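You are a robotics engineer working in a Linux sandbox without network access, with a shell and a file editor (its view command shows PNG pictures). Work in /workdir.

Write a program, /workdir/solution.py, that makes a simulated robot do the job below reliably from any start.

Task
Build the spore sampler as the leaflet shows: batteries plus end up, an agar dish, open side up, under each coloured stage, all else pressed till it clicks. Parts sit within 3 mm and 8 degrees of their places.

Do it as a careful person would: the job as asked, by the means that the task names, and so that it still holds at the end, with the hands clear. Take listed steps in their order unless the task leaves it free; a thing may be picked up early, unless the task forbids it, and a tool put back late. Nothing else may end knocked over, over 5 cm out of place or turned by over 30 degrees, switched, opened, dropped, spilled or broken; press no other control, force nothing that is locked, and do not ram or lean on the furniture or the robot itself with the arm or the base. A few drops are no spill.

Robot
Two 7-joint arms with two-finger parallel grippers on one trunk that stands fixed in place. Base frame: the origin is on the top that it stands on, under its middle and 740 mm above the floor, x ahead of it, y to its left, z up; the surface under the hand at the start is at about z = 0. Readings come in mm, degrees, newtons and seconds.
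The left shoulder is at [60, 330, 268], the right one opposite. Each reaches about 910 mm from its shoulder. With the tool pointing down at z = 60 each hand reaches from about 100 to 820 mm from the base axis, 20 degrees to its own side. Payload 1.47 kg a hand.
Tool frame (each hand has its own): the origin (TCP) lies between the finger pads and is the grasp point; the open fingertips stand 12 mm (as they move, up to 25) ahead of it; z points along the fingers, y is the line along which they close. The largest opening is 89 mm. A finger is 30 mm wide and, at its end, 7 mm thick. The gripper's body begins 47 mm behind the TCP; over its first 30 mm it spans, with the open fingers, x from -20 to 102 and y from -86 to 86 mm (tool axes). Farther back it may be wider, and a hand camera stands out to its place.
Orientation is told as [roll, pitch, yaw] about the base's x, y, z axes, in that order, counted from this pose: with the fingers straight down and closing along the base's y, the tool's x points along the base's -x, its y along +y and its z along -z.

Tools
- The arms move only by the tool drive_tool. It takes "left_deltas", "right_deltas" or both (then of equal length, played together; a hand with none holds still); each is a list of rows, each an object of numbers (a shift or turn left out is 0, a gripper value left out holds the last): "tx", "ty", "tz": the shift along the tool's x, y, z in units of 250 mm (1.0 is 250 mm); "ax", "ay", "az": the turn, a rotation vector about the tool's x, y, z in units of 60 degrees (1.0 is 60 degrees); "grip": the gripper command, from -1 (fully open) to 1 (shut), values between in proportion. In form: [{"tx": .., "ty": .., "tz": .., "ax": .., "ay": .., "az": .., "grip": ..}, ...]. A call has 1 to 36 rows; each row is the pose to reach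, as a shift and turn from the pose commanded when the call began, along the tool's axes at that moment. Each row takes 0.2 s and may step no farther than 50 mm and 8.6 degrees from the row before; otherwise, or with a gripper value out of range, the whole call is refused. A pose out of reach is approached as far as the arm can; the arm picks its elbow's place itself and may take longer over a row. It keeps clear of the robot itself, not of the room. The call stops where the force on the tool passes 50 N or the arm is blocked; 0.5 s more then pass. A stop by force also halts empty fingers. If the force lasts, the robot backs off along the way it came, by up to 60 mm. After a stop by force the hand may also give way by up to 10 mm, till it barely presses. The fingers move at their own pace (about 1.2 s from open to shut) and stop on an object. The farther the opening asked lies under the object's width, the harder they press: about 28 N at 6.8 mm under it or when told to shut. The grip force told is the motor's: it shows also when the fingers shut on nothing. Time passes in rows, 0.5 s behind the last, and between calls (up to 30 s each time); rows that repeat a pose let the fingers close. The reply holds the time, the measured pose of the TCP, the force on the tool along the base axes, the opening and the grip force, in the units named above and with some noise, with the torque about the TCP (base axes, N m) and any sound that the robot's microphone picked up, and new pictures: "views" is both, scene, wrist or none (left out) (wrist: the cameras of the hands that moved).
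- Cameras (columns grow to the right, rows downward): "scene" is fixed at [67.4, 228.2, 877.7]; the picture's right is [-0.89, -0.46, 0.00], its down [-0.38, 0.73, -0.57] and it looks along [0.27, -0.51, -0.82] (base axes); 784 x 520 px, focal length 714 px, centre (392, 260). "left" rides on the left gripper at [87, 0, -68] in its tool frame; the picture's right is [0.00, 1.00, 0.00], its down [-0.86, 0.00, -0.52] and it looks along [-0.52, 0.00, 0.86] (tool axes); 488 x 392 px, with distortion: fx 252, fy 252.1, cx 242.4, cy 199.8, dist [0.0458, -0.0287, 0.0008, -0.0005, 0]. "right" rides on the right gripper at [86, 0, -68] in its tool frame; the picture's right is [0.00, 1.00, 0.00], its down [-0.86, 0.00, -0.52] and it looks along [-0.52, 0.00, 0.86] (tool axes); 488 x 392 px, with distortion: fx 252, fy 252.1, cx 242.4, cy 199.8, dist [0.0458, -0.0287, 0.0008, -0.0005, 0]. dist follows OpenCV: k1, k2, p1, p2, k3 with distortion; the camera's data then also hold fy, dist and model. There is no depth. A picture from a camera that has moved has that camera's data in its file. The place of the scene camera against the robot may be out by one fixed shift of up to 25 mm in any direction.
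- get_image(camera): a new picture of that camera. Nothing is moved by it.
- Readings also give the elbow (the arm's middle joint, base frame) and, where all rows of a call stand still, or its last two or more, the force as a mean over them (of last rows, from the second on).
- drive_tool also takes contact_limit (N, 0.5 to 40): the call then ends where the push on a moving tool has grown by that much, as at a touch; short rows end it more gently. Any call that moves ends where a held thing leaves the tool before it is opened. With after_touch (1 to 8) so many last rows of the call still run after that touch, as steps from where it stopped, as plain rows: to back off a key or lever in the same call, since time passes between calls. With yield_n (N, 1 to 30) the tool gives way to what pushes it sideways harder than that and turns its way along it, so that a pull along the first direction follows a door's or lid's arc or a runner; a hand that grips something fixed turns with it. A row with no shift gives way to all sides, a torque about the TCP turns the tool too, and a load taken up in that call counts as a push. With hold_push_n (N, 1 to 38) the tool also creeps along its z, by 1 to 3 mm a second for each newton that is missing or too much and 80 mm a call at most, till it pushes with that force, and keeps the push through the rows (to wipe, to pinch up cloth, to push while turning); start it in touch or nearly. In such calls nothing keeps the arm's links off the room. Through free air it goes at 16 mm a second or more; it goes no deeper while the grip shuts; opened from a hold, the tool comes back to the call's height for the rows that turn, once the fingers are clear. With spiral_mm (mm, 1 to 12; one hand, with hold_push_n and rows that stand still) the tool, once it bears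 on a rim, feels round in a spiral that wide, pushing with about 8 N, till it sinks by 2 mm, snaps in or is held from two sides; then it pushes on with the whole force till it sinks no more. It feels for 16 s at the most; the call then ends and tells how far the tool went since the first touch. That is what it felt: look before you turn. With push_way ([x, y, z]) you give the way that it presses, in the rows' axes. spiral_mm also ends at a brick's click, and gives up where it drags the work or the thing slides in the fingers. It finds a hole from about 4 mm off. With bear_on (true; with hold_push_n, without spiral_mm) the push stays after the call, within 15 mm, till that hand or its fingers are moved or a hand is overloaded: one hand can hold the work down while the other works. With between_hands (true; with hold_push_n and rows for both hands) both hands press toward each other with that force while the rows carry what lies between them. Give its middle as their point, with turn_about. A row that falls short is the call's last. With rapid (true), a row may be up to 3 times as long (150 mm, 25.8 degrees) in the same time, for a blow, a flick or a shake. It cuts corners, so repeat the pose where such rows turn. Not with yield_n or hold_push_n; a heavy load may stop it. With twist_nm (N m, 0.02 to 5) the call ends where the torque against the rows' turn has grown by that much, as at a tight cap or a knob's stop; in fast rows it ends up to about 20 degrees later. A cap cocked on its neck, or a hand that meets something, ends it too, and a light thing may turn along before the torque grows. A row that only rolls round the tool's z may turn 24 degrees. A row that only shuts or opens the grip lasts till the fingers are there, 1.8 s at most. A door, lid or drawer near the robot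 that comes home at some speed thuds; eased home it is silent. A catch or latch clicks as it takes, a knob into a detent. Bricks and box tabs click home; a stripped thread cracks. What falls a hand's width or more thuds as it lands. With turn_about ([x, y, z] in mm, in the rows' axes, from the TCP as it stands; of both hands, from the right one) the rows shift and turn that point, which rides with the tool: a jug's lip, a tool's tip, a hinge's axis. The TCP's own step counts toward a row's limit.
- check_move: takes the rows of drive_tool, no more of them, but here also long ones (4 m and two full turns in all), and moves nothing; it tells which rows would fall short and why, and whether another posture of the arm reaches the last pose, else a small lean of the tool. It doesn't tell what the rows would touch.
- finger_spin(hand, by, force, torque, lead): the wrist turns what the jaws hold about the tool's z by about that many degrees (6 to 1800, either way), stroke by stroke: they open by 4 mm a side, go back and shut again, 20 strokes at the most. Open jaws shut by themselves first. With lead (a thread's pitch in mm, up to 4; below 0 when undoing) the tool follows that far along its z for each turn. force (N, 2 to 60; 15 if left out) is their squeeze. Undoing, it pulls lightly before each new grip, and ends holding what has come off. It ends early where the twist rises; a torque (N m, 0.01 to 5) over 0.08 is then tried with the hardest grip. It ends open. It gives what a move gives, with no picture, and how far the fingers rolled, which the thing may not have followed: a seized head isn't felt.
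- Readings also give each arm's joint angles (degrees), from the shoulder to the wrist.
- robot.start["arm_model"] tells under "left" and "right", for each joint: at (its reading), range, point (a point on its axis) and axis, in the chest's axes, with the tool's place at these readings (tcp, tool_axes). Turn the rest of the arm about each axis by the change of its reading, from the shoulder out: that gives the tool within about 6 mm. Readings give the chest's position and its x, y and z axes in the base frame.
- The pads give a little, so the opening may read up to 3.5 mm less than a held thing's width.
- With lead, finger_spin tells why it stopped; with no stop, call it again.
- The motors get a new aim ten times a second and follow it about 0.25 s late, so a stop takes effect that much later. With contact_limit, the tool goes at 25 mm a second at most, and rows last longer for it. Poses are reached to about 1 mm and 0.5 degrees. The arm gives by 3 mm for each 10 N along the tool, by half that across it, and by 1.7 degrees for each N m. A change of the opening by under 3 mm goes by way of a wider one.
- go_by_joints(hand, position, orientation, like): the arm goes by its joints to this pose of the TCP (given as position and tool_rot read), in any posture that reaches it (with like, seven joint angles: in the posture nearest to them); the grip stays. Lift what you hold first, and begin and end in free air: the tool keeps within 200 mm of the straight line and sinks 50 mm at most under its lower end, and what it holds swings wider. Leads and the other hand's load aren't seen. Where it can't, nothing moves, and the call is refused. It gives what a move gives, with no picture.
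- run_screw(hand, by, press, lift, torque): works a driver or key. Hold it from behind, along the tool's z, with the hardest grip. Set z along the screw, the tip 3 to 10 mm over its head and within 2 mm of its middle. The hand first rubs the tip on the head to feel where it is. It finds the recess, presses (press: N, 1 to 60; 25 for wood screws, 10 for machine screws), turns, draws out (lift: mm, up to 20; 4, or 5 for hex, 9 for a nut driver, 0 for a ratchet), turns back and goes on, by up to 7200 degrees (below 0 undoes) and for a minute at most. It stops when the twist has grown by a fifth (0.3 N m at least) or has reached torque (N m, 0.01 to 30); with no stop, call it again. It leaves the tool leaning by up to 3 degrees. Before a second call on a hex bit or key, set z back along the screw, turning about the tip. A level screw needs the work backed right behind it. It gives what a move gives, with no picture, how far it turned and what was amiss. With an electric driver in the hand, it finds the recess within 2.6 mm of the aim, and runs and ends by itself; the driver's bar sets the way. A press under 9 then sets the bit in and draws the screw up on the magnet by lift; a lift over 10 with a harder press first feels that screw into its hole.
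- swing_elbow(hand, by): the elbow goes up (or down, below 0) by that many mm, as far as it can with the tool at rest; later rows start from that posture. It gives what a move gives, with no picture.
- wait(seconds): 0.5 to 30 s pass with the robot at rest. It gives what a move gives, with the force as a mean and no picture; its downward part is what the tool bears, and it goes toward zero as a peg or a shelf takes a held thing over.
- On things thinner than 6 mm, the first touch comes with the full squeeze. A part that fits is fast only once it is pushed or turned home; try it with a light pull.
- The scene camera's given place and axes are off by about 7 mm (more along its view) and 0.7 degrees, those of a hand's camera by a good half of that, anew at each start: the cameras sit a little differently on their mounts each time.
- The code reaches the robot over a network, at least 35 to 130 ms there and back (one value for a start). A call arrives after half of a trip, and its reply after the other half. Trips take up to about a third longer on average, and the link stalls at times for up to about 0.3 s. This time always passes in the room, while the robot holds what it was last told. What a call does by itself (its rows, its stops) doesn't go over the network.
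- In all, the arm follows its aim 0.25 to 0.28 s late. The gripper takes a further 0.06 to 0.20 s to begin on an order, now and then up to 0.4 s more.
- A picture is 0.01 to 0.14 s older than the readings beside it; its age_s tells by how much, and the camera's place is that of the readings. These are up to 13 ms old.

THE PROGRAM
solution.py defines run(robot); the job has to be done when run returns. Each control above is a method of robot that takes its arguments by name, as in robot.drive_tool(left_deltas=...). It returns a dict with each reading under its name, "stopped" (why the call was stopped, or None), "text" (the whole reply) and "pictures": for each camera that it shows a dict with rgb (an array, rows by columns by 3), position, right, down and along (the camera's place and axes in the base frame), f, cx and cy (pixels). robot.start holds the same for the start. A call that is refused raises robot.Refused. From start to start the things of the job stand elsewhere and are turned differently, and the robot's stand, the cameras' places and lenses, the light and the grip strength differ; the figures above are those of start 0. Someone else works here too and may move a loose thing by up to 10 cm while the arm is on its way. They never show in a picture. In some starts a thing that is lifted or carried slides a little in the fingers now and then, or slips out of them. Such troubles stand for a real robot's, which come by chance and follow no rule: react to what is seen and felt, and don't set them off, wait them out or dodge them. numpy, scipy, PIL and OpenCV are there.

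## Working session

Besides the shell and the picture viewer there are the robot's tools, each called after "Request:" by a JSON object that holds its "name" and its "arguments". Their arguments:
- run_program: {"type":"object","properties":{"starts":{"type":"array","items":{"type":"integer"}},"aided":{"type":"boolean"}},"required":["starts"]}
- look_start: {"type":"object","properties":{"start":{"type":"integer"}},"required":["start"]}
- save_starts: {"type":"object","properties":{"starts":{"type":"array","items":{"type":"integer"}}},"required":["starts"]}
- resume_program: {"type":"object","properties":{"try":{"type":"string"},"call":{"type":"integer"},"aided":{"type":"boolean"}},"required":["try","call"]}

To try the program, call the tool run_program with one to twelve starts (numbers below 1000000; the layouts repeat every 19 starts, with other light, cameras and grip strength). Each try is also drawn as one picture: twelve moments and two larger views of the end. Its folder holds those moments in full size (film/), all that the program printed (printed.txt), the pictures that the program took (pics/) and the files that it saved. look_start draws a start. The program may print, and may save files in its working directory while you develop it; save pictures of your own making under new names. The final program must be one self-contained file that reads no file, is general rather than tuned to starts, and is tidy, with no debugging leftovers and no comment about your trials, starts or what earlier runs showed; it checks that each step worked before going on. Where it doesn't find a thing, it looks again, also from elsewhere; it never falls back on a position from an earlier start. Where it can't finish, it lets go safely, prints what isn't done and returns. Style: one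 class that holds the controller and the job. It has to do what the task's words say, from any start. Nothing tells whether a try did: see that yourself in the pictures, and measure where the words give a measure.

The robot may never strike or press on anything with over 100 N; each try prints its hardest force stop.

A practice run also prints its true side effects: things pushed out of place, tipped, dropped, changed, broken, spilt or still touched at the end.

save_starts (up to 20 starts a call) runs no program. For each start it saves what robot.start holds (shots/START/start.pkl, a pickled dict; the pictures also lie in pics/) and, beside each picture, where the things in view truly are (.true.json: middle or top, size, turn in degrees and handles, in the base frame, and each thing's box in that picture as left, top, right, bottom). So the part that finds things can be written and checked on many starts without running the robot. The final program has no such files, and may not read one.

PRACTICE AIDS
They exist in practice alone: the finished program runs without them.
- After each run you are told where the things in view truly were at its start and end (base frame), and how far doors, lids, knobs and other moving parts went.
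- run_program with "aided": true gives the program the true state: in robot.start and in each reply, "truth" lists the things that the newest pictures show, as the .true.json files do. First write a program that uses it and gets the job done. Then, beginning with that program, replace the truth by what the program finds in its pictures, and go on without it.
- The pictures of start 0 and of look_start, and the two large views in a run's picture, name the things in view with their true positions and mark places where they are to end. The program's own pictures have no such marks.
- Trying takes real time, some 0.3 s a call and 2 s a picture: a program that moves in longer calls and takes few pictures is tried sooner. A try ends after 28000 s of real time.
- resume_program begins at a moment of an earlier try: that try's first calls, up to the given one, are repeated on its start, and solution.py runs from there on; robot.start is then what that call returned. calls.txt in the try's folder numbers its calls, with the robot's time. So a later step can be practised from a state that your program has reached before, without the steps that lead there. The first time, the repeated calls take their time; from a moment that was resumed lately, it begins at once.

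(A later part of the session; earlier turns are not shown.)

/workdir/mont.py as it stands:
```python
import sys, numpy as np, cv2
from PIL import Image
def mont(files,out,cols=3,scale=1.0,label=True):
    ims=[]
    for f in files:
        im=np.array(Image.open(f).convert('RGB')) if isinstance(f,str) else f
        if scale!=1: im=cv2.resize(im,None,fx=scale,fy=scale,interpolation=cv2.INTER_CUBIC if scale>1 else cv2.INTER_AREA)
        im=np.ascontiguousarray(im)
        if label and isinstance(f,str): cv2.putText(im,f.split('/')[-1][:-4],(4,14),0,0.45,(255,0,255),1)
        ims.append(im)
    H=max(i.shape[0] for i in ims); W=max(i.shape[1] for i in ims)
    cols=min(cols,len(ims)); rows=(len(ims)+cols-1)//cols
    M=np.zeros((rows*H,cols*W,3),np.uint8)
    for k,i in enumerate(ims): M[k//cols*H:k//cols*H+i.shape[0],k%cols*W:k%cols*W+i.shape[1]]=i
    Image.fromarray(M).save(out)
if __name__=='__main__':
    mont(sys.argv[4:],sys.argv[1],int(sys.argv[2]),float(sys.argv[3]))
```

```bash
cd /workdir; cat > lib0.py <<'E'
import numpy as np, time, pickle, json
from scipy.spatial.transform import Rotation as Rot
np.set_printoptions(precision=2,suppress=True,linewidth=150)
R0=np.diag([-1.,1,-1])
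def rpy(r,p,y): return Rot.from_euler('xyz',[r,p,y],degrees=True).as_matrix()@R0
def to_rpy(R): return [float(v) for v in Rot.from_matrix(R@R0).as_euler('xyz',degrees=True)]
def rotm(v):
    t=np.linalg.norm(v)
    if t<1e-12: return np.eye(3)
    x,y,z=v/t; K=np.array([[0,-z,y],[z,0,-x],[-y,x,0]])
    return np.eye(3)+np.sin(t)*K+(1-np.cos(t))*K@K
PTS=np.array([[0,0,0],[0,0,0],[0,0,293],[52.5,0,293],[-25,0,635.5],[-25,0,635.5],[-101,0,732.5],[-101,0,882.3]],float)
AX=np.array([[0,0,1],[0,1,0]]*3+[[0,0,1]],float)
LIM=np.array([[-175.0, 175.0], [-116.0, 118.0], [-175.0, 175.0], [-3.0, 181.0], [-175.0, 175.0], [-95.0, 178.0], [-175.0, 175.0]])
SH={'left':np.array([60,330,268.]),'right':np.array([60,-330,268.])}
SG={'left':np.array([-1,1,-1,1,-1,1,-1.]),'right':np.ones(7)}
def fk(h,q):
    q=np.radians(q)*SG[h]; R=np.eye(3); p=SH[h].copy(); P=[];A=[]
    for i in range(7):
        P.append(p); A.append(R@AX[i]*SG[h][i]); R=R@rotm(AX[i]*q[i]); p=p+R@(PTS[i+1]-PTS[i])
    return p,R@np.diag([-1.,-1,1]),np.array(P),np.array(A)
def ik(h,p,R,q3=0):
    d=np.array(p)-SH[h]; az=np.degrees(np.arctan2(d[1],d[0]))
    yaw=np.degrees(np.arctan2(-R[0,1],R[1,1]))
    q=np.array([az,0,q3,110,0,70,(az-yaw+360)%360-180])*SG[h]
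    use=[0,1,3,4,5,6]
    for it in range(60):
        t,T,P,A=fk(h,q)
        e=np.r_[p-t,200*Rot.from_matrix(R@T.T).as_rotvec()]
        if np.linalg.norm(e)<0.05: break
        J=np.vstack([np.cross(A,t-P).T,200*A.T])[:,use]
        dq=np.degrees(np.linalg.solve(J.T@J+25*np.eye(6),J.T@e)); q[use]+=dq*min(1,20/np.abs(dq).max())
    else: return None
    q[6]=(q[6]+180)%360-180
    if (q<LIM[:,0]).any() or (q>LIM[:,1]).any(): return None
    return q
CAM=np.array([[0,1,0],[-0.8554,0,-0.518],[-0.518,0,0.8554]]).T
class X:
    def __init__(s,robot):
        s.r=robot; s.last=robot.start; s.n=0; s.pics=[]
    def pose(s,h):
        return np.array(s.last[h+'_position'],float), rpy(*s.last[h+'_tool_rot'])
    def rows(s,h,p,R,grip=None,step=40,astep=8):
        p0,Rc=s.pose(h)
        d=Rc.T@(np.array(p,float)-p0); rv=Rot.from_matrix(Rc.T@R).as_rotvec(degrees=True)
        n=int(max(1,np.ceil(np.linalg.norm(d)/step),np.ceil(np.linalg.norm(rv)/astep)))
        out=[]
        for i in range(1,n+1):
            a=d*i/n/250; b=rv*i/n/60
            row=dict(tx=a[0],ty=a[1],tz=a[2],ax=b[0],ay=b[1],az=b[2])
            row={k:float(v) for k,v in row.items()}
            if grip is not None: row['grip']=float(grip)
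            out.append(row)
        return out
    def move(s,h,p,R,grip=None,step=40,hold=0,**kw):
        rows=s.rows(h,p,R,grip,step)
        rows+= [rows[-1]]*hold
        s.last=s.r.drive_tool(**{h+'_deltas':rows[:36]},**kw)
        if s.last['stopped']: print('STOP',s.last['stopped'])
        return s.last
    def grip(s,h,w,n=1):
        s.last=s.r.drive_tool(**{h+'_deltas':[{'grip':float(np.clip(1-2*w/88.8,-1,1))}]*n})
        return s.last
    def go(s,h,p,R):
        q=ik(h,np.array(p,float),R)
        if q is None: print('no ik',p); return False
        try: s.last=s.r.go_by_joints(hand=h,position=[float(v) for v in p],orientation=to_rpy(R),like=[float(v) for v in q])
        except s.r.Refused as e: print('refused',p,e); return False
        if s.last['stopped']: print('STOP',s.last['stopped'])
        s.q=q
        return True
    def show(s,h,tag=''):
        L=s.last
        print(tag,L['t'],L[h+'_position'],L[h+'_tool_rot'],'F',L[h+'_wrist_force'],'T',L[h+'_torque'],'w',L[h+'_gripper_width'],L[h+'_gripper_force'],{k:v for k,v in L.items() if not k.startswith(('left','right','chest','t','pictures'))})
    def pic(s,c,tag=''):
        o=s.r.get_image(camera=c)
        p=dict(o['pictures'][c]); p['tag']=tag; p['cam']=c; p['truth']=o.get('truth'); p['read']={k:v for k,v in s.last.items() if k not in('pictures','truth','text')}
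        s.pics.append(p)
        return p
    def save(s): pickle.dump(s.pics,open('pics.pkl','wb'))
    def view(s,target,dist,yaw,pitch):
        R=Rot.from_euler('z',yaw,degrees=True).as_matrix()@rpy(0,pitch,0)
        c=np.array(target,float)-dist*(R@CAM)[:,2]
        return c-R@np.array([87,0,-68.]),R
E
cat lib0.py > solution.py; cat >> solution.py <<'E'
def run(robot):
    x=X(robot)
    x.go('right',[300,-520,300],rpy(0,0,0)); x.show('right')
    B=np.array([393,-80,60.])
    for h in ('left','right'):
        x.go(h,[393,-80,260],rpy(0,0,0))
        for yaw,pitch,d in [(0,31,170),(0,0,170),(50,0,170),(90,31,170),(90,0,220),(-50,0,170),(-90,0,170),(-90,31,220),(180,20,170),(140,0,170)]:
            p,R=x.view(B,d,yaw,pitch)
            if x.go(h,p,R):
                print(p,np.array(x.last[h+'_position'])-p,x.q-np.array(x.last[h+'_joint angles']),x.last['t'])
                a=x.pic(h,'base')
                x.last=robot.wait(seconds=0.5); print('   ',np.array(x.last[h+'_position'])-p)
        x.move(h,x.pose(h)[0]+[0,0,120],x.pose(h)[1])
        if h=='left':
            x.go(h,[300,250,300],rpy(0,0,0))
    x.go('right',[300,-520,300],rpy(0,0,0))
    T={t['name']:t['centre'] for t in robot.start['truth']}
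    for h,name,c in [('left','stage',[253,-8,23]),('left','cone',[177,110,27]),('left','cap',[479,-34,17]),('left','flow',[475,-112,47]),('right','dish',[494,-305,17]),('right','batt',[334,-339,34]),('right','cover',[332,-258,20])]:
        if name=='dish': x.go('left',[300,250,300],rpy(0,0,0))
        x.go(h,[c[0],c[1],220],rpy(0,0,0))
        for yaw,pitch,d in [(0,31,150),(0,0,150),(50,-15,170),(-50,-15,170)]:
            if name in('flow','cap','stage'): d+=25
            if name=='cone' and yaw==50: continue
            p,R=x.view(c,d,yaw,pitch)
            if x.go(h,p,R): x.pic(h,name)
        x.move(h,x.pose(h)[0]+[0,0,120],x.pose(h)[1])
    print(x.last['text'])
    x.save()
E
```

```text
(no output)
```

Request:
{"name": "run_program", "arguments": {"starts": [2], "aided": true}}

```text
start 2: the program ran to its end; ended at 191 s after 119 calls; force stops 0; side effects: none; picture: runs/003_start2/film.png
truly, at the start (base frame, mm): sampler base middle [393.0, -80.0, 35.0], turned -90.0 degrees; agar dish middle [493.0, -213.0, 17.0], turned -157.0 degrees; agar dish middle [494.0, -305.0, 17.0], turned 31.0 degrees; agar dish middle [157.0, -78.0, 8.0], turned -65.0 degrees; agar dish middle [302.0, -75.0, 17.0], turned 19.0 degrees; agar dish middle [127.0, -252.0, 8.0], turned -121.0 degrees; sampler battery middle [334.0, -339.0, 34.0], turned 29.0 degrees; sampler battery middle [418.0, -253.0, 34.0], turned -40.0 degrees; purple jet stage middle [364.0, 116.0, 23.0], turned 136.0 degrees; blue jet stage middle [468.0, 205.0, 23.0], turned -90.0 degrees; green jet stage middle [483.0, 115.0, 23.0], turned -90.0 degrees; yellow jet stage middle [253.0, -8.0, 23.0], turned 178.0 degrees; red jet stage middle [212.0, 194.0, 23.0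], turned -116.0 degrees; inlet cone middle [177.0, 110.0, 27.0], turned -84.0 degrees; dust cap middle [479.0, -34.0, 17.0], turned -66.0 degrees; flow meter middle [475.0, -112.0, 47.0], turned -107.0 degrees
truly, at the end (base frame, mm): sampler base middle [393.0, -80.0, 35.0], turned -90.0 degrees; agar dish middle [493.0, -213.0, 17.0], turned -157.0 degrees; agar dish middle [494.0, -305.0, 17.0], turned 31.0 degrees; agar dish middle [157.0, -78.0, 8.0], turned -65.0 degrees; agar dish middle [302.0, -75.0, 17.0], turned 19.0 degrees; agar dish middle [127.0, -252.0, 8.0], turned -121.0 degrees; sampler battery middle [334.0, -339.0, 34.0], turned 29.0 degrees; sampler battery middle [418.0, -253.0, 34.0], turned -40.0 degrees; purple jet stage middle [364.0, 116.0, 23.0], turned 136.0 degrees; blue jet stage middle [468.0, 205.0, 23.0], turned -90.0 degrees; green jet stage middle [483.0, 115.0, 23.0], turned -90.0 degrees; yellow jet stage middle [253.0, -8.0, 23.0], turned 178.0 degrees; red jet stage middle [212.0, 194.0, 23.0], turned -116.0 degrees; inlet cone middle [177.0, 110.0, 27.0], turned -84.0 degrees; dust cap middle [479.0, -34.0, 17.0], turned -66.0 degrees; flow meter middle [475.0, -112.0, 47.0], turned -107.0 degrees
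-118.79  176.91] [-0.4  -0.31  0.49] [ 0.23  0.25 -0.4  -0.2  -0.03  0.18  0.15] 31.1
    [-0.1   0.19  0.29]
[367.52 -80.   133.11] [-0.22  0.4   0.39] [ 2.41  0.13 -2.5  -0.25  0.9   0.09 -0.78] 34.5
    [-0.02  0.1   0.49]
[393.81 -80.68 137.42] [-0.31 -0.02  0.08] [ 1.39  0.06 -1.6  -0.11  0.9   0.15 -0.81] 37.9
    [-0.31 -0.02  0.08]
[431.96 -80.   126.91] [-0.26  0.2  -0.71] [ 1.75 -0.02 -2.1  -0.12  0.67  0.25 -0.56] 52.4
    [-0.46  0.   -0.41]
[391.94 -80.   137.42] [-0.34  0.   -0.22] [ 4.29 -0.02 -4.3   0.04 -0.3  -0.12  0.19] 55.2
    [-0.14  0.1  -0.12]
[392.32 -80.81 137.42] [-0.22 -0.19 -0.62] [ 2.26 -0.06 -2.3  -0.02  0.    0.08  0.16] 63.3
    [-0.22 -0.09 -0.62]
[393.   -41.04 126.91] [0.7  0.24 0.19] [ 0.72  0.01 -0.9   0.05  0.45 -0.06 -0.19] 65.9
    [0.5  0.14 0.09]
[ 393.   -106.96  180.19] [-0.1  -0.44  0.51] [-4.29 -0.04  4.3   0.15  0.8  -0.21 -0.59] 68.7
    [ 0.   -0.24  0.21]
[392.32 -79.19 137.42] [-0.42  0.09 -0.62] [-4.76 -0.08  4.7  -0.02  0.4   0.   -0.16] 74.9
    [-0.42 -0.01 -0.62]
[393.   -78.94 137.42] [-0.4   0.34 -0.42] [-3.19 -0.05  3.1   0.04  0.3  -0.08 -0.09] 77.7
    [-0.3   0.34 -0.32]
[ 393.   -118.79  176.91] [-0.2   0.19 -0.41] [-0.39  0.09  0.3  -0.21 -0.03  0.28  0.06] 80.6
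    [-0.1   0.29 -0.61]
[367.52 -80.   133.11] [ 0.08  0.2  -0.21] [ 3.21 -0.07 -3.3  -0.07 -1.32  0.27  1.11] 85.9
    [ 0.18  0.1  -0.11]
[393.81 -80.68 137.42] [-0.31  0.58  0.08] [-0.74 -0.03  0.7   0.12  0.1  -0.09 -0.34] 88.5
    [-0.21  0.28  0.08]
no ik [163.46 126.13 101.51]
no ik [ 513.95 -112.    118.91]
no ik [494, -305, 220]
no ik [ 533.03 -305.     63.91]
no ik [ 503.3  -305.     77.31]
no ik [334, -339, 220]
no ik [ 373.03 -339.     80.91]
no ik [ 343.3  -339.     94.31]
t: 190.7
left_position: [300.6, 249.7, 300.0]
left_tool_rot: [-0.2, -0.1, -0.1]
left_wrist_force: [0.5, 0.2, -0.1]
left_torque: [0.0, -0.01, -0.01]
left_gripper_width: 88.8
left_gripper_force: 0.0
left_joint angles: [19.5, -45.5, -0.8, 142.4, -0.4, 83.0, -161.1]
left_elbow: [-102.0, 386.2, 510.6]
right_position: [317.8, -242.3, 215.4]
right_tool_rot: [0.5, -14.8, -50.2]
right_wrist_force: [-0.3, -0.6, 1.4]
right_torque: [0.02, 0.02, -0.01]
right_gripper_width: 89.1
right_gripper_force: 0.0
right_joint angles: [31.3, -44.2, -1.1, 157.1, -17.0, 65.1, -92.5]
right_elbow: [-82.9, -417.4, 514.5]
right joints allow a turn about the tool's z of: [330.0, -150.0]
chest position: [-0.1, -0.0, 267.9]
chest axes: [[1.0, 0.0, 0.0], [0.0, 1.0, 0.0], [0.0, 0.0, 1.0]]
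```

```bash
cd /workdir; ls runs/003_start2; python3 - <<'E'
import pickle
from mont import *
P=pickle.load(open('runs/003_start2/pics.pkl','rb'))
print([(i,p['cam'],p['tag']) for i,p in enumerate(P)])
mont([P[i]['rgb'] for i in (0,1,3,10,13,16)],'tmp/a.png',3,1)
E
```

```text
calls.txt
film
film.png
pics
pics.pkl
printed.txt
solution.py
[(0, 'left', 'base'), (1, 'left', 'base'), (2, 'left', 'base'), (3, 'left', 'base'), (4, 'left', 'base'), (5, 'left', 'base'), (6, 'left', 'base'), (7, 'left', 'base'), (8, 'left', 'base'), (9, 'right', 'base'), (10, 'right', 'base'), (11, 'right', 'base'), (12, 'right', 'base'), (13, 'right', 'base'), (14, 'right', 'base'), (15, 'right', 'base'), (16, 'right', 'base'), (17, 'right', 'base'), (18, 'right', 'base'), (19, 'left', 'stage'), (20, 'left', 'stage'), (21, 'left', 'stage'), (22, 'left', 'stage'), (23, 'left', 'cone'), (24, 'left', 'cone'), (25, 'left', 'cap'), (26, 'left', 'cap'), (27, 'left', 'cap'), (28, 'left', 'cap'), (29, 'left', 'flow'), (30, 'left', 'flow'), (31, 'left', 'flow'), (32, 'right', 'dish'), (33, 'right', 'dish'), (34, 'right', 'batt'), (35, 'right', 'batt'), (36, 'right', 'cover'), (37, 'right', 'cover'), (38, 'right', 'cover'), (39, 'right', 'cover')]
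```

View /workdir/tmp/a.png

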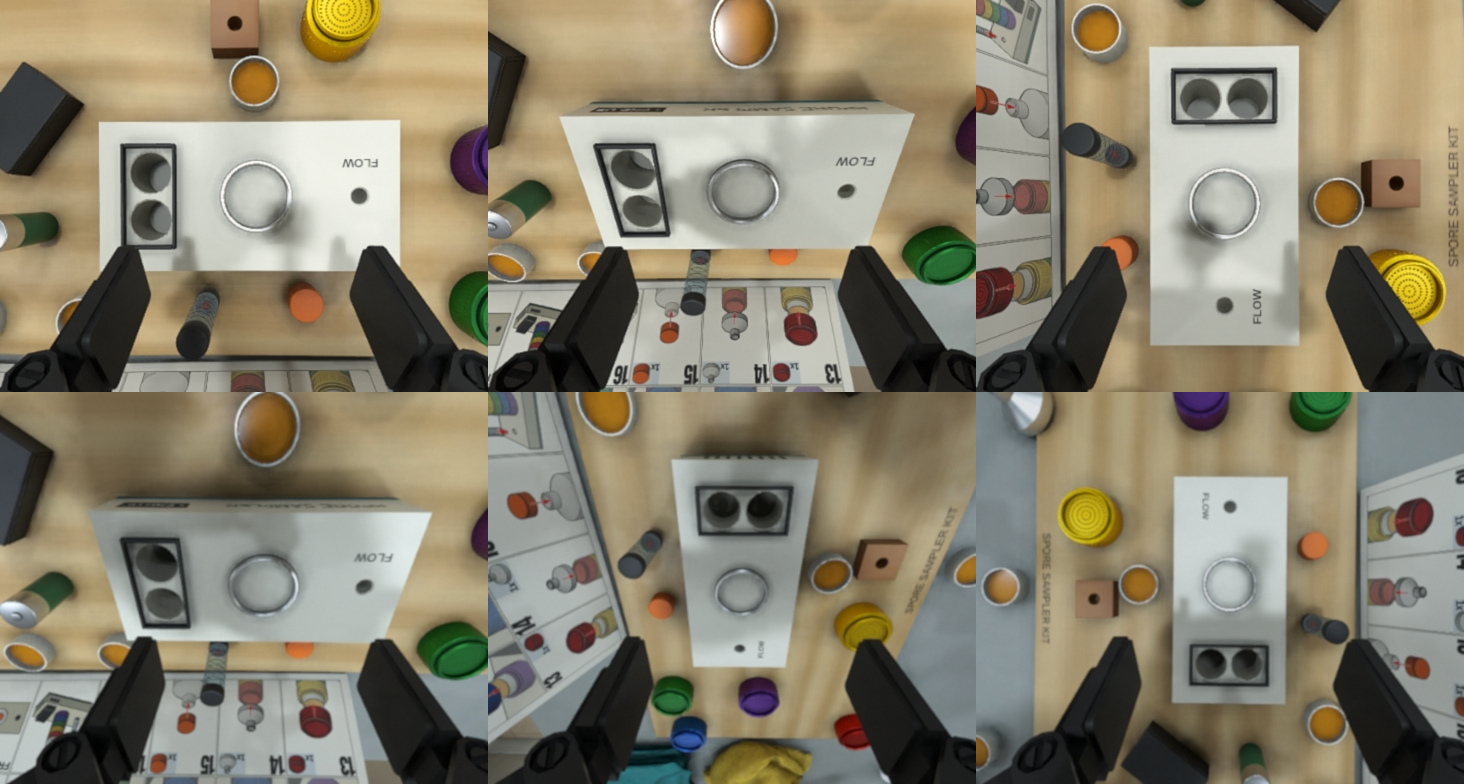

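```bash
cd /workdir; python3 - <<'E'
import pickle
from mont import *
P=pickle.load(open('runs/003_start2/pics.pkl','rb'))
mont([P[i]['rgb'][120:280,162:322] for i in (19,20,21,23,24,25,27,29,30,32,33,34,35,36,38)],'tmp/a.png',5,2)
E
```

```text
(no output)
```

View /workdir/tmp/a.png

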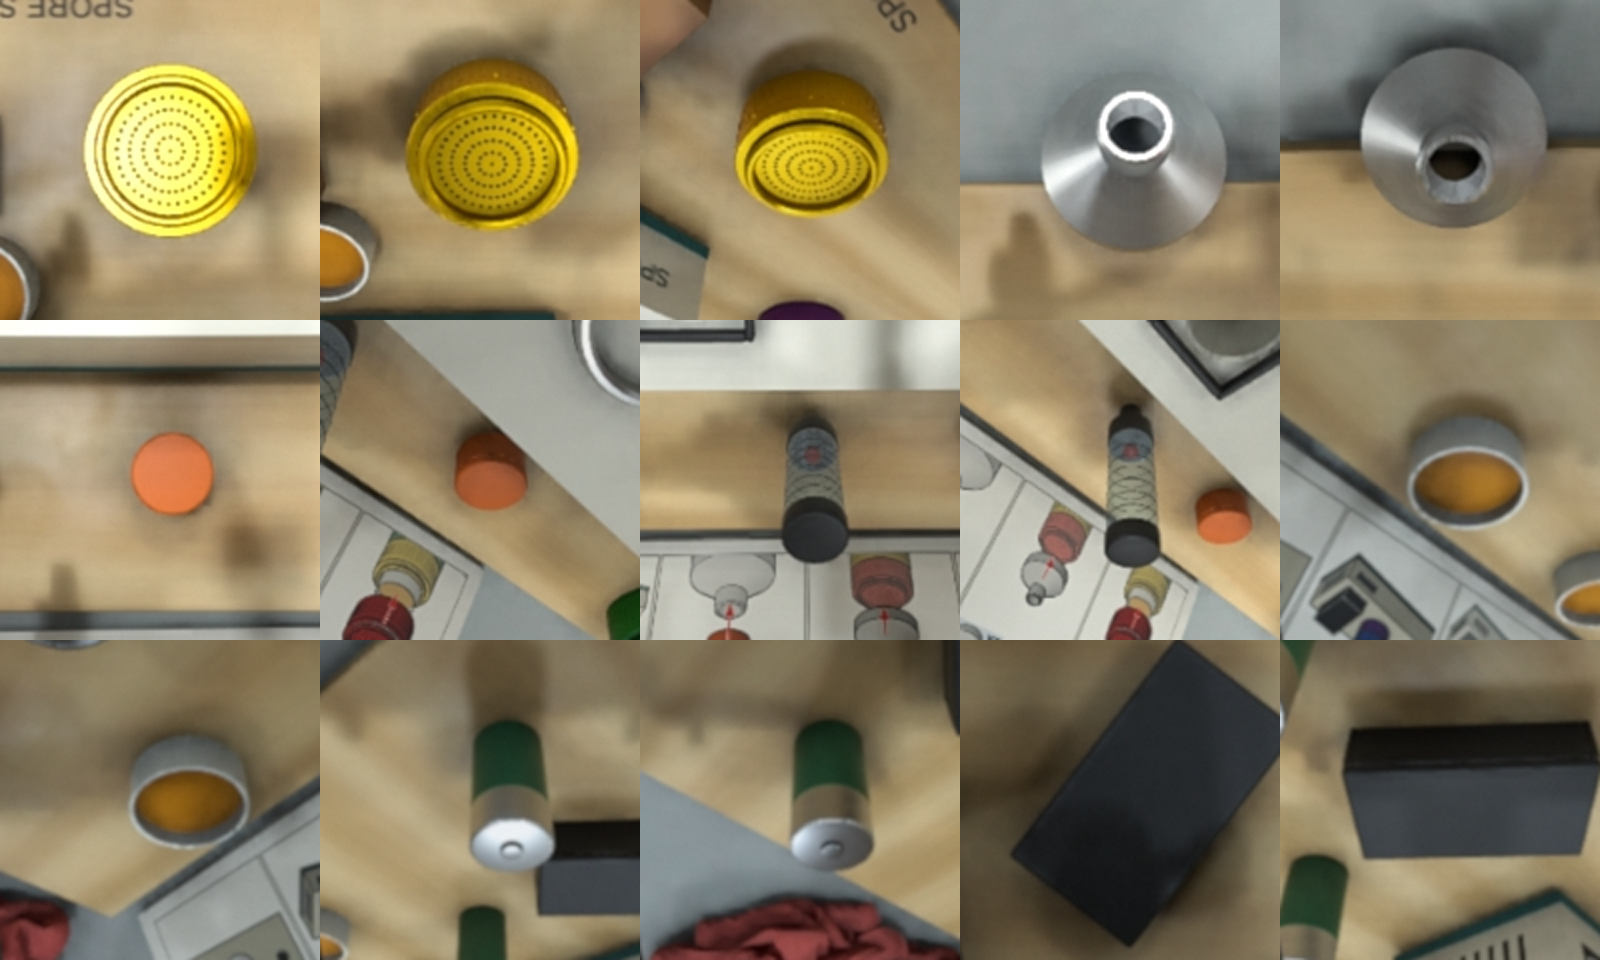

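```bash
cd /workdir; cat > ba0.py <<'E'
import pickle,numpy as np,cv2,sys
from scipy.optimize import least_squares
from scipy.spatial.transform import Rotation as Rot
np.set_printoptions(precision=3,suppress=True,linewidth=150)
def camR(p):
    M=np.array([p['right'],p['down'],p['along']]).T; u,s,v=np.linalg.svd(M); return u@v
def rays(p,uv,k=(0,0,0)):
    K=np.array([[p['f']*(1+k[0]/100),0,p['cx']+k[1]],[0,p['fy']*(1+k[0]/100),p['cy']+k[2]],[0,0,1]])
    n=cv2.undistortPoints(uv.reshape(-1,1,2).astype(float),K,np.array(p['dist'])).reshape(-1,2)
    d=np.c_[n,np.ones(len(n))]; return d/np.linalg.norm(d,axis=1)[:,None]
def calib(P,free_k=False):
    sift=cv2.SIFT_create(contrastThreshold=0.02,enable_precise_upscale=True)
    F=[]
    for p in P:
        g=cv2.cvtColor(p['rgb'],cv2.COLOR_RGB2GRAY); m=np.full(g.shape,255,np.uint8); m[238:,:160]=0; m[238:,340:]=0
        k,d=sift.detectAndCompute(g,m); F.append((np.array([a.pt for a in k]),d))
    M=[]
    for i in range(len(P)):
        for j in range(i):
            ms=cv2.BFMatcher().knnMatch(F[i][1],F[j][1],k=2)
            g=[(a.queryIdx,a.trainIdx) for a,b in ms if a.distance<0.75*b.distance]
            if g: g=np.array(g); M.append([i,j,F[i][0][g[:,0]],F[j][0][g[:,1]]])
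    def res(x,split=False):
        out=[]; k=x[6:9] if len(x)>6 else (0,0,0)
        dR=Rot.from_rotvec(x[3:6],degrees=True).as_matrix()
        for i,j,a,b in M:
            Ri,Rj=camR(P[i]),camR(P[j]); ci=P[i]['position']+Ri@x[:3]; cj=P[j]['position']+Rj@x[:3]
            da=rays(P[i],a,k)@(Ri@dR).T; db=rays(P[j],b,k)@(Rj@dR).T
            t=cj-ci; t/=np.linalg.norm(t)
            e=np.einsum('ij,ij->i',np.cross(da,db),np.tile(t,(len(da),1)))
            out.append(252*e/np.sqrt((np.cross(t,da)**2).sum(1)+(np.cross(t,db)**2).sum(1)))
        return out if split else np.concatenate(out)
    x=np.zeros(6)
    for sc in (4,1.5,0.5): x=least_squares(res,x,loss='cauchy',f_scale=sc).x
    r=res(x); print('n',len(r),'inl',(abs(r)<1).sum(),'mad',np.median(abs(r[abs(r)<2])),x)
    if free_k:
        y=least_squares(res,np.r_[x,0,0,0],loss='cauchy',f_scale=0.5).x; r=res(y); print('   free k',np.median(abs(r[abs(r)<2])),y)
    return x
if __name__=='__main__':
    P=pickle.load(open('runs/003_start2/pics.pkl','rb'))
    for h in('left','right'):
        Q=[p for p in P if p['cam']==h]
        calib(Q,True); calib(Q[:9]); calib(Q[:5])
E
time python3 ba0.py; python3 -c "import cv2,scipy,numpy;print(cv2.__version__,scipy.__version__,numpy.__version__)"
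```

```text
n 7864 inl 3169 mad 0.19626602504367968 [-1.977  2.403  3.934 -0.208 -0.471  0.245]
   free k 0.18451693264443758 [-2.034  2.424  4.475 -0.079 -0.491  0.246 -0.326 -0.178 -0.637]
n 1781 inl 777 mad 0.4070124627035473 [ 0.867  1.28   7.93  -0.505 -1.194  1.179]
n 589 inl 267 mad 0.2721806653782502 [ 0.3    1.355  5.625 -0.471 -1.091  0.715]
n 3023 inl 1284 mad 0.16642528311924898 [-7.599  2.517 -0.73   0.144 -0.484 -0.496]
   free k 0.16508059841377773 [-7.773  2.444 -1.013  0.056 -0.555 -0.473  0.287 -0.61   0.357]
n 1513 inl 842 mad 0.18054306668948641 [-7.346  3.066 -0.467  0.282 -0.545 -0.399]
n 492 inl 277 mad 0.13670398238958606 [-7.547  3.177 -1.052  0.324 -0.419 -0.603]
4.12.0 1.16.1 2.3.5
real	1m40.067s
user	1m52.574s
sys	0m0.972s
```

```bash
cd /workdir; cat > vis0.py <<'E'
import pickle,numpy as np,cv2
from scipy.optimize import least_squares
from scipy.spatial.transform import Rotation as Rot
from lib0 import rotm
np.set_printoptions(precision=2,suppress=True,linewidth=150)
def mkview(p):
    M=np.array([p['right'],p['down'],p['along']]).T; u,s,v=np.linalg.svd(M)
    return dict(p,R=u@v,c=np.array(p['position'],float),img=p['rgb'].astype(np.float32))
def proj(v,X,cal=np.zeros(6)):
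    c=((X-v['c'])@v['R']-cal[:3])@rotm(np.radians(cal[3:6]))
    x,y=c[:,0]/c[:,2],c[:,1]/c[:,2]; r2=x*x+y*y; k1,k2,p1,p2,k3=v.get('dist',np.zeros(5))
    g=1+r2*(k1+r2*k2)
    u=np.c_[v['f']*(x*g+2*p1*x*y+p2*(r2+2*x*x))+v['cx'],v.get('fy',v['f'])*(y*g+p1*(r2+2*y*y)+2*p2*x*y)+v['cy']]
    u[(r2>2)|(c[:,2]<10)]=-1000
    return u
def measure(v,u,n,pol,rng,fingers=True):
    s=np.arange(-rng-1.5,rng+1.6,0.5); t=np.c_[-n[:,1],n[:,0]]
    prof=0
    for o in(-1,0,1):
        g=(u+o*t)[:,None]+s[None,:,None]*n[:,None]
        prof=prof+cv2.remap(v['img'],g[...,0].astype(np.float32),g[...,1].astype(np.float32),cv2.INTER_CUBIC,borderMode=cv2.BORDER_REPLICATE)/3
    d=prof[:,2:]-prof[:,:-2]; m=np.sqrt((d*d).mean(2)); lum=d.mean(2)
    m=np.where(pol[:,None]==0,m,np.maximum(lum*pol[:,None],0))
    s=s[1:-1]; pk=(m[:,1:-1]>=m[:,:-2])&(m[:,1:-1]>m[:,2:])
    sc=np.where(pk,m[:,1:-1]*np.exp(-0.5*(s[1:-1]/rng)**2),0); k=sc.argmax(1)+1; i=np.arange(len(u))
    a,b,c=m[i,k-1],m[i,k],m[i,k+1]; off=s[k]+0.25*(a-c)/np.minimum(a-2*b+c,-1e-6)
    ok=(sc.max(1)>4)&(u[:,0]>4)&(u[:,0]<484)&(u[:,1]>4)&(u[:,1]<388)
    if fingers: ok&=~((u[:,1]>238)&((u[:,0]<160)|(u[:,0]>340)))
    return off,ok,b
def circle(cx,cy,z,r,n=40):
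    a=np.arange(n)*2*np.pi/n; return np.c_[cx+r*np.cos(a),cy+r*np.sin(a),np.full(n,z)],np.c_[np.cos(a),np.sin(a),0*a]
def rect(cx,cy,z,a,b,n=12):
    P=[];N=[]; t=np.linspace(-.9,.9,n)
    for s in(-1,1):
        P+=[np.c_[cx+s*a+0*t,cy+b*t,z+0*t],np.c_[cx+a*t,cy+s*b+0*t,z+0*t]]; N+=[np.tile([s,0,0],(n,1)),np.tile([0,s,0],(n,1))]
    return np.vstack(P),np.vstack(N).astype(float)
def fit(views,model,x,free=None,rngs=(6,4,2.5,1.5,1.5),fingers=True):
    """model(x,v)->(P,N,T,pol,cal,grp); model(x,v,True)->vis"""
    x=np.array(x,float); free=np.arange(len(x)) if free is None else np.array(free)
    for rng in rngs:
        obs=[]
        for v in views:
            P,N,T,pol,cal,grp,vis=model(x,v)
            u=proj(v,P,cal); t=proj(v,P+0.1*T,cal)-u; t/=np.linalg.norm(t,axis=1)[:,None]+1e-12; n=np.c_[t[:,1],-t[:,0]]
            n*=np.where(((proj(v,P+0.1*N,cal)-u)*n).sum(1)<0,-1,1)[:,None]
            off,ok,st=measure(v,u,n,pol,rng,fingers); ok&=vis
            obs.append((v,ok,(u+off[:,None]*n)[ok],n[ok],grp[ok]))
        def res(y):
            z=x.copy(); z[free]=y; o=[]
            for v,ok,q,n,g in obs:
                m=model(z,v); o.append(((proj(v,m[0][ok],m[4])-q)*n).sum(1))
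            return np.concatenate(o+[1e-2*(y-x[free])])
        r=least_squares(res,x[free],loss='cauchy',f_scale=rng/5,max_nfev=8); x[free]=r.x
    e=r.fun[:-len(free)]; g=np.concatenate([o[4] for o in obs]); vi=np.concatenate([np.full(len(o[4]),i) for i,o in enumerate(obs)])
    return x,e,g,vi
def draw(v,P,cal,box=None,sc=4):
    u=proj(v,P,cal); 
    if box is None:
        c=u.mean(0).astype(int); box=(max(0,c[0]-60),max(0,c[1]-60),120,120)
    im=cv2.resize(v['rgb'][box[1]:box[1]+box[3],box[0]:box[0]+box[2]],None,fx=sc,fy=sc,interpolation=cv2.INTER_CUBIC)
    for a in (u-box[:2]+0.5)*sc-0.5: cv2.circle(im,(int(round(a[0])),int(round(a[1]))),1,(255,0,255),-1)
    return im
E
cat > fitbase.py <<'E'
from vis0 import *
from mont import mont
P=pickle.load(open('runs/003_start2/pics.pkl','rb'))
V=[mkview(p) for p in P if p['tag']=='base']
names='bx by yaw zt A B fx fa fb fh fa2 fb2 fa3 fb3 wx wy wr px pr rx ro ri rh'.split()
x0=[393,-80,-90,56,100,50,66.5,18.5,34.5,4,18.5,34.5,16.5,32.5,66.5,15,13.7,-72.5,5.6,-4,24,20.5,4]+[-1.977,2.403,3.934,-0.208,-0.471,0.245]+[-7.599,2.517,-0.73,0.144,-0.484,-0.496]
def model(x,v):
    bx,by,yaw,zt,A,B,fx,fa,fb,fh,fa2,fb2,fa3,fb3,wx,wy,wr,px,pr,rx,ro,ri,rh=x[:23]
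    cal=x[23:29] if v['cam']=='left' else x[29:35]
    R=rotm(np.array([0,0,np.radians(yaw)])); o=np.array([bx,by,0]); c=(v['c']-o)@R
    E=[(rect(0,0,zt,A,B,20),0,'far'),(rect(fx,0,zt+fh,fa,fb),1,'far'),(rect(fx,0,zt,fa2,fb2),1,'near'),(rect(fx,0,zt+fh,fa3,fb3),-1,'near'),
       (circle(wx,wy,zt,wr,24),1,''),(circle(wx,-wy,zt,wr,24),1,''),(circle(px,0,zt,pr,24),1,''),(circle(rx,0,zt+rh,ro),0,'far'),(circle(rx,0,zt+rh,ri),0,'near'),(rect(0,0,zt,A,B,20),0,'near'),(circle(rx,0,zt,ro),0,'near'),(rect(fx,0,zt,fa3,fb3),-1,'far')]
    Pp=np.vstack([e[0][0] for e in E]); N=np.vstack([e[0][1] for e in E]); pol=np.concatenate([np.full(len(e[0][0]),e[1]) for e in E]); grp=np.concatenate([np.full(len(e[0][0]),i) for i,e in enumerate(E)])
    kind=np.concatenate([np.full(len(e[0][0]),{'far':-1,'near':1,'':0}[e[2]]) for e in E])
    vis=(((c-Pp)*N).sum(1)*kind>=0)
    return Pp@R.T+o,N@R.T,np.cross([0,0,1],N)@R.T,pol,cal,grp,vis
if __name__=='__main__':
    x,e,g,vi=fit(V,model,x0,free=[0,1,2,3]+list(range(23,35)),rngs=(4,3))
    x,e,g,vi=fit(V,model,x,rngs=(3,2,1.5,1.5))
    print({n:round(a,2) for n,a in zip(names,x.tolist())},x[23:29],x[29:])
    for k in np.unique(g): print(k,(g==k).sum(),np.median(e[g==k]).round(2),np.median(abs(e[g==k])).round(2))
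    print([np.median(abs(e[vi==k])).round(2).item() for k in np.unique(vi)])
    np.save('tmp/x003.npy',x)
    ims=[]
    for i in(1,12):
        m=model(x,V[i]); ims.append(draw(V[i],m[0][m[6]],m[4],(90,120,300,130) if i==1 else (170,40,160,200),4))
    mont(ims,'tmp/a.png',1)
E
time python3 fitbase.py
```

```text
{'bx': 392.71, 'by': -79.68, 'yaw': -90.06, 'zt': 54.92, 'A': 100.1, 'B': 50.13, 'fx': 66.07, 'fa': 17.78, 'fb': 34.75, 'fh': 4.22, 'fa2': 17.51, 'fb2': 34.61, 'fa3': 15.89, 'fb3': 32.4, 'wx': 65.84, 'wy': 15.85, 'wr': 13.42, 'px': -73.64, 'pr': 5.27, 'rx': -5.0, 'ro': 23.08, 'ri': 21.45, 'rh': 5.21} [-1.54  1.96  3.97 -0.31 -0.59  0.34] [-7.76  2.75 -0.54  0.19 -0.44 -0.46]
0 1203 -0.02 0.26
1 611 0.0 0.21
2 264 0.02 0.24
3 284 0.13 0.3
4 431 -0.01 0.42
5 443 0.06 0.4
6 456 -0.0 0.37
7 546 -0.01 0.29
8 195 -0.02 0.27
9 176 -0.03 0.3
10 204 0.05 0.62
11 586 -0.15 0.34
[0.21, 0.41, 0.27, 0.16, 0.33, 0.38, 0.48, 0.33, 0.43, 0.2, 0.41, 0.21, 0.23, 0.22, 0.5, 0.35, 0.19, 0.26, 0.48]
real	1m41.614s
user	1m45.338s
sys	0m0.497s
```

View /workdir/tmp/a.png

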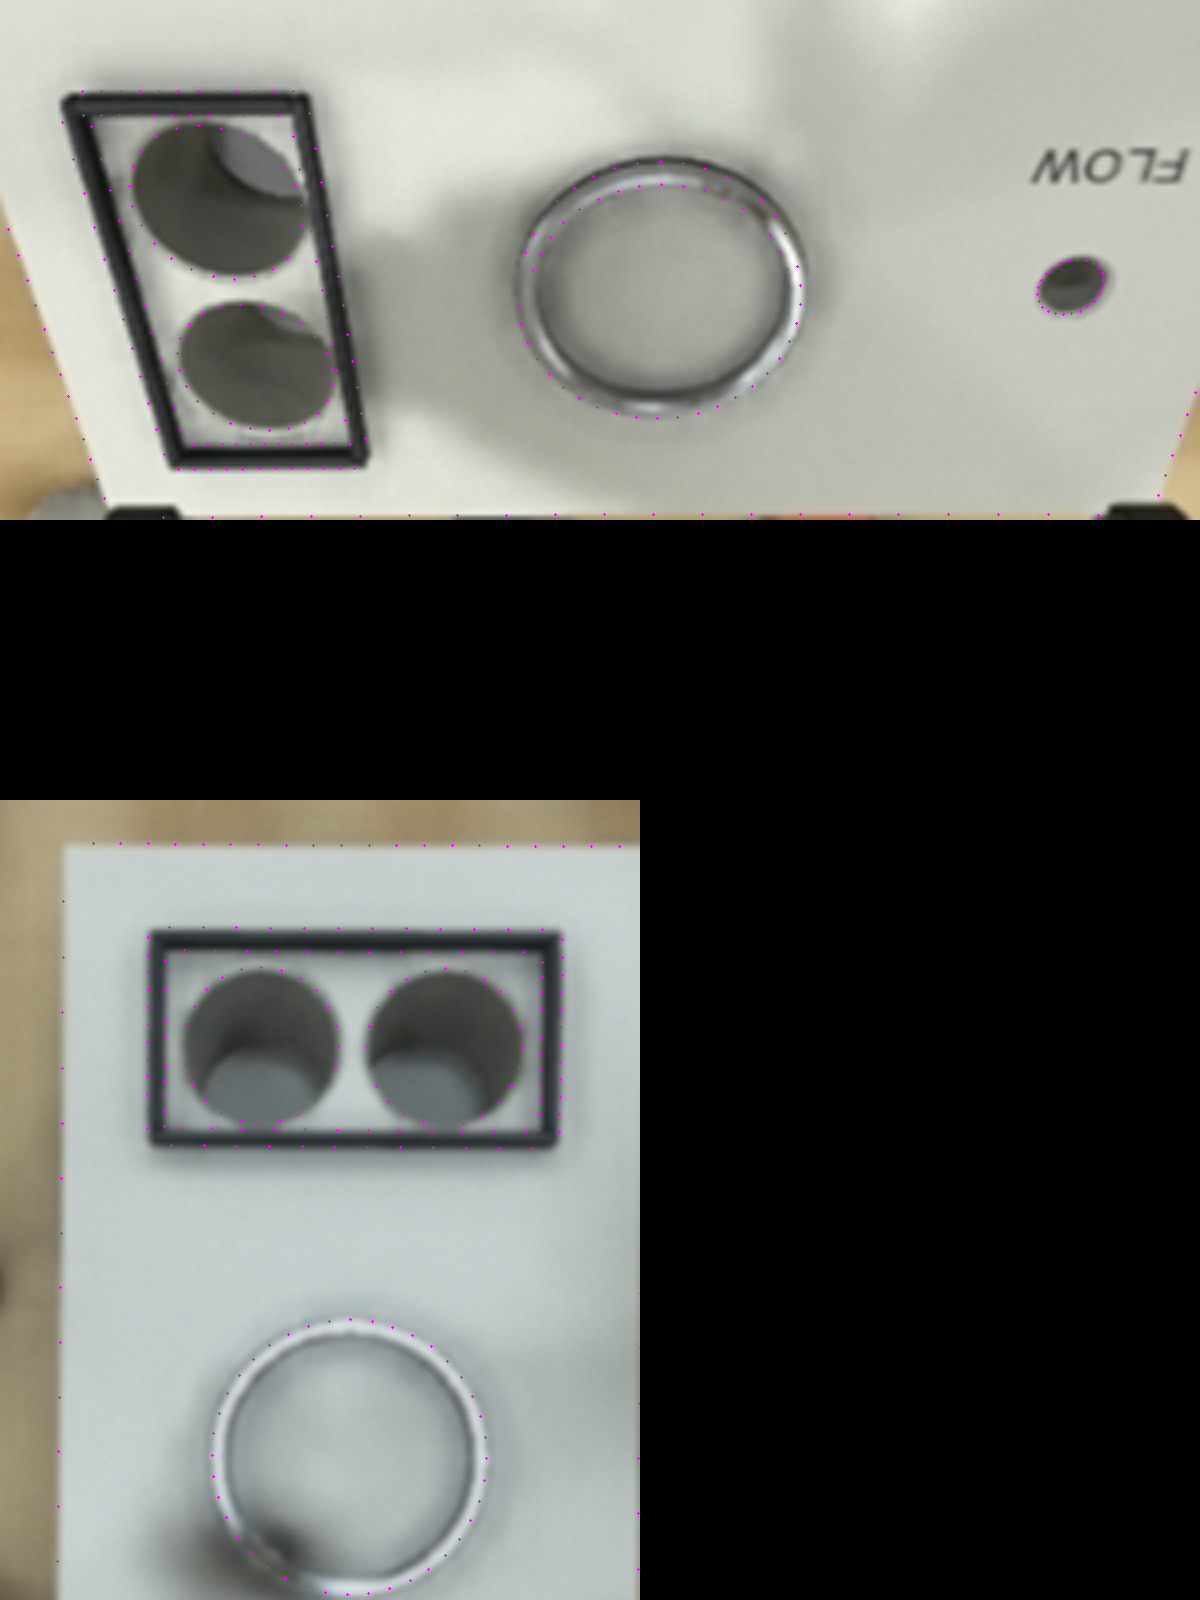

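```bash
cd /workdir
python3 - <<'E'
s=open('/workdir/lib0.py').read()
s=s.replace("        q=ik(h,np.array(p,float),R)\n","        for q3 in(0,8,-8,20,-20):\n            q=ik(h,np.array(p,float),R,q3)\n            if q is not None: break\n")
s+='''
def tip(w): return 12+55*np.cos(np.arcsin((35.465-(88.8-w)/2)/55))-42.04
def G(w): return float(np.clip(1-2*w/88.8,-1,1))
'''
open('/workdir/lib0.py','w').write(s)
E
cat lib0.py > solution.py; cat >> solution.py <<'E'
def run(robot):
    x=X(robot)
    x.go('left',[300,300,300],rpy(0,0,0))
    def pick(h,c,foot,w,up,yaw,tag):
        R=rpy(0,0,yaw); z=foot+up+tip(w)
        x.go(h,[c[0],c[1],220],R)
        x.move(h,[c[0],c[1],z+60],R,grip=G(min(88,w+16)))
        x.move(h,[c[0],c[1],z],R,step=20); x.show(h,tag+' at')
        x.pic(h,tag+'_open')
        x.grip(h,0); x.show(h,tag+' grip')
        x.move(h,[c[0],c[1],220],R); x.pic(h,tag+'_held')
        return up+tip(w)
    def place(h,c,seat,off,yaw,tag,press,w,lead=15):
        R=rpy(0,0,yaw)
        x.go(h,[c[0],c[1],max(220,seat+off+70)],R)
        x.move(h,[c[0],c[1],seat+off+lead],R); x.move(h,[c[0],c[1],seat+off+lead],R);x.show(h,tag+' above'); x.pic(h,tag+'_above')
        x.move(h,[c[0],c[1],seat+off-8],R,step=2,contact_limit=4); x.show(h,tag+' touch'); print('   foot z',x.pose(h)[0][2]-off)
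        for f in press:
            x.last=robot.drive_tool(**{h+'_deltas':[{}]*8},hold_push_n=f); x.show(h,tag+' press%d'%f); print('   foot z',x.pose(h)[0][2]-off)
        x.pic(h,tag+'_in')
        x.grip(h,w+10); x.show(h,tag+' open')
        x.move(h,x.pose(h)[0]+[0,0,70],R); x.pic(h,tag+'_done')
        print('   TRUTH',[(t['name'],t['centre'],t['foot_top_z'],t['tilt'],t['size']) for t in x.pics[-1]['truth'] if tag[:4] in t['name'] and abs(t['centre'][0]-c[0])<30 and abs(t['centre'][1]-c[1])<30])
    h='right'
    o=pick(h,[334,-339],9,26,42,45,'batt'); place(h,[393+16,-146],17,o,90,'batt',[],26,lead=50)
    o=pick(h,[418,-253],9,26,42,30,'batt'); place(h,[393-16,-146],17,o,90,'batt',[],26,lead=50)
    o=pick(h,[332,-258],9,41,5,53,'cover'); place(h,[393,-146],55,o,0,'cover',[8,16,25],41,lead=25)
    o=pick(h,[494,-305],9,39,6.5,20,'agar'); place(h,[393,-75],55,o,90,'agar',[],39)
    x.go('right',[300,-400,300],rpy(0,0,0))
    h='left'
    o=pick(h,[364,116],9,56,4,-45,'purple'); place(h,[393,-75],55,o,-90,'purple',[8,16,25],56,lead=25)
    x.save()
E
```

```text
(no output)
```

Request:
{"name": "run_program", "arguments": {"starts": [2], "aided": true}}

```text
start 2: the program ran to its end; ended at 132 s after 88 calls; force stops 0; side effects: none; picture: runs/004_start2/film.png
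truly, at the start (base frame, mm): sampler base middle [393.0, -80.0, 35.0], turned -90.0 degrees; agar dish middle [493.0, -213.0, 17.0], turned -157.0 degrees; agar dish middle [494.0, -305.0, 17.0], turned 31.0 degrees; agar dish middle [157.0, -78.0, 8.0], turned -65.0 degrees; agar dish middle [302.0, -75.0, 17.0], turned 19.0 degrees; agar dish middle [127.0, -252.0, 8.0], turned -121.0 degrees; sampler battery middle [334.0, -339.0, 34.0], turned 29.0 degrees; sampler battery middle [418.0, -253.0, 34.0], turned -40.0 degrees; purple jet stage middle [364.0, 116.0, 23.0], turned 136.0 degrees; blue jet stage middle [468.0, 205.0, 23.0], turned -90.0 degrees; green jet stage middle [483.0, 115.0, 23.0], turned -90.0 degrees; yellow jet stage middle [253.0, -8.0, 23.0], turned 178.0 degrees; red jet stage middle [212.0, 194.0, 23.0], turned -116.0 degrees; inlet cone middle [177.0, 110.0, 27.0], turned -84.0 degrees; dust cap middle [479.0, -34.0, 17.0], turned -66.0 degrees; flow meter middle [475.0, -112.0, 47.0], turned -107.0 degrees
truly, at the end (base frame, mm): sampler base middle [393.0, -80.0, 35.0], turned -90.0 degrees; agar dish middle [493.0, -213.0, 17.0], turned -157.0 degrees; agar dish middle [157.0, -78.0, 8.0], turned -65.0 degrees; agar dish middle [302.0, -75.0, 17.0], turned 19.0 degrees; agar dish middle [127.0, -252.0, 8.0], turned -121.0 degrees; sampler battery middle [410.0, -146.0, 46.0], turned 76.0 degrees; sampler battery middle [377.0, -145.0, 46.0], turned 19.0 degrees; purple jet stage middle [393.0, -75.0, 69.0], turned 91.0 degrees; blue jet stage middle [468.0, 205.0, 23.0], turned -90.0 degrees; yellow jet stage middle [253.0, -8.0, 23.0], turned 178.0 degrees; red jet stage middle [212.0, 194.0, 23.0], turned -116.0 degrees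; inlet cone middle [177.0, 110.0, 27.0], turned -84.0 degrees; dust cap middle [479.0, -34.0, 17.0], turned -66.0 degrees; flow meter middle [475.0, -112.0, 47.0], turned -107.0 degrees; battery cover middle [347.0, -277.0, 20.0], turned -128.0 degrees; spore sampler parts board middle [358.0, -80.0, 13.0], turned -90.0 degrees
on the row's line, as far along as the tool got
agar touch 96.8 [393.4, -74.1, 85.8] [0.1, 0.0, 90.0] F [-0.6, -1.4, 0.5] T [-0.02, -0.01, 0.03] w 37.9 25.4 {'stopped': "stopped in row 10 (right hand): the force on the tool changed by as much as was asked; the commanded pose now lies on the row's line, as far along as the tool got", 'stopped in row 10 (right hand)': "the force on the tool changed by as much as was asked; the commanded pose now lies on the row's line, as far along as the tool got"}
   foot z 55.36425753173932
agar open 98.1 [393.4, -74.1, 85.8] [0.1, 0.1, 90.0] F [-0.1, 0.3, -0.6] T [-0.01, 0.01, 0.0] w 49.5 0.0 {'stopped': None}
   TRUTH [('agar dish', [393.0, -74.0, 63.0], [55.0, 70.0], 0, [39.0, 39.0, 15.0])]
purple at 111.1 [363.7, 114.4, 36.1] [0.0, 0.0, -45.0] F [-0.4, 0.4, -0.2] T [0.03, -0.02, -0.03] w 71.8 0.0 {'stopped': None}
purple grip 113.2 [363.8, 114.4, 35.6] [0.2, -0.5, -45.0] F [-0.3, 0.7, 0.3] T [-0.03, 0.03, -0.01] w 55.9 24.5 {'stopped': None}
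purple above 118.5 [392.8, -75.7, 106.2] [0.2, 0.1, -90.0] F [0.1, 0.1, -0.5] T [-0.01, 0.02, 0.01] w 55.9 24.7 {'stopped': None}
STOP stopped in row 15 (left hand): the force on the tool changed by as much as was asked; the commanded pose now lies on the row's line, as far along as the tool got
purple touch 122.2 [393.1, -76.0, 81.6] [0.2, 0.0, -90.0] F [0.9, -1.1, -2.6] T [-0.1, 0.04, 0.03] w 55.9 24.6 {'stopped': "stopped in row 15 (left hand): the force on the tool changed by as much as was asked; the commanded pose now lies on the row's line, as far along as the tool got", 'heard': 'snap', 'stopped in row 15 (left hand)': "the force on the tool changed by as much as was asked; the commanded pose now lies on the row's line, as far along as the tool got"}
   foot z 56.05002253344163
purple press8 124.5 [393.1, -76.0, 81.6] [0.2, 0.0, -90.0] F [-1.6, 2.7, 8.6] T [0.06, 0.1, -0.02] w 55.9 24.9 {'stopped': None}
   foot z 56.05002253344163
purple press16 126.7 [393.1, -76.2, 81.3] [0.2, 0.0, -90.0] F [-3.5, 6.2, 15.1] T [0.1, 0.13, 0.01] w 55.9 24.2 {'stopped': None}
   foot z 55.75002253344163
purple press25 128.9 [393.2, -77.5, 77.0] [0.0, -0.1, -90.2] F [-7.5, 7.6, 24.8] T [0.32, 0.3, -0.22] w 55.9 24.3 {'stopped': None}
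   foot z 51.45002253344163
purple open 130.6 [392.9, -77.5, 77.0] [0.0, -0.1, -90.1] F [0.1, 0.8, -0.1] T [0.0, -0.02, 0.0] w 66.0 0.0 {'stopped': None, 'heard': 'pop'}
   TRUTH [('purple jet stage', [393.0, -75.0, 69.0], [55.0, 82.0], 0, [56.0, 56.0, 27.0])]
```

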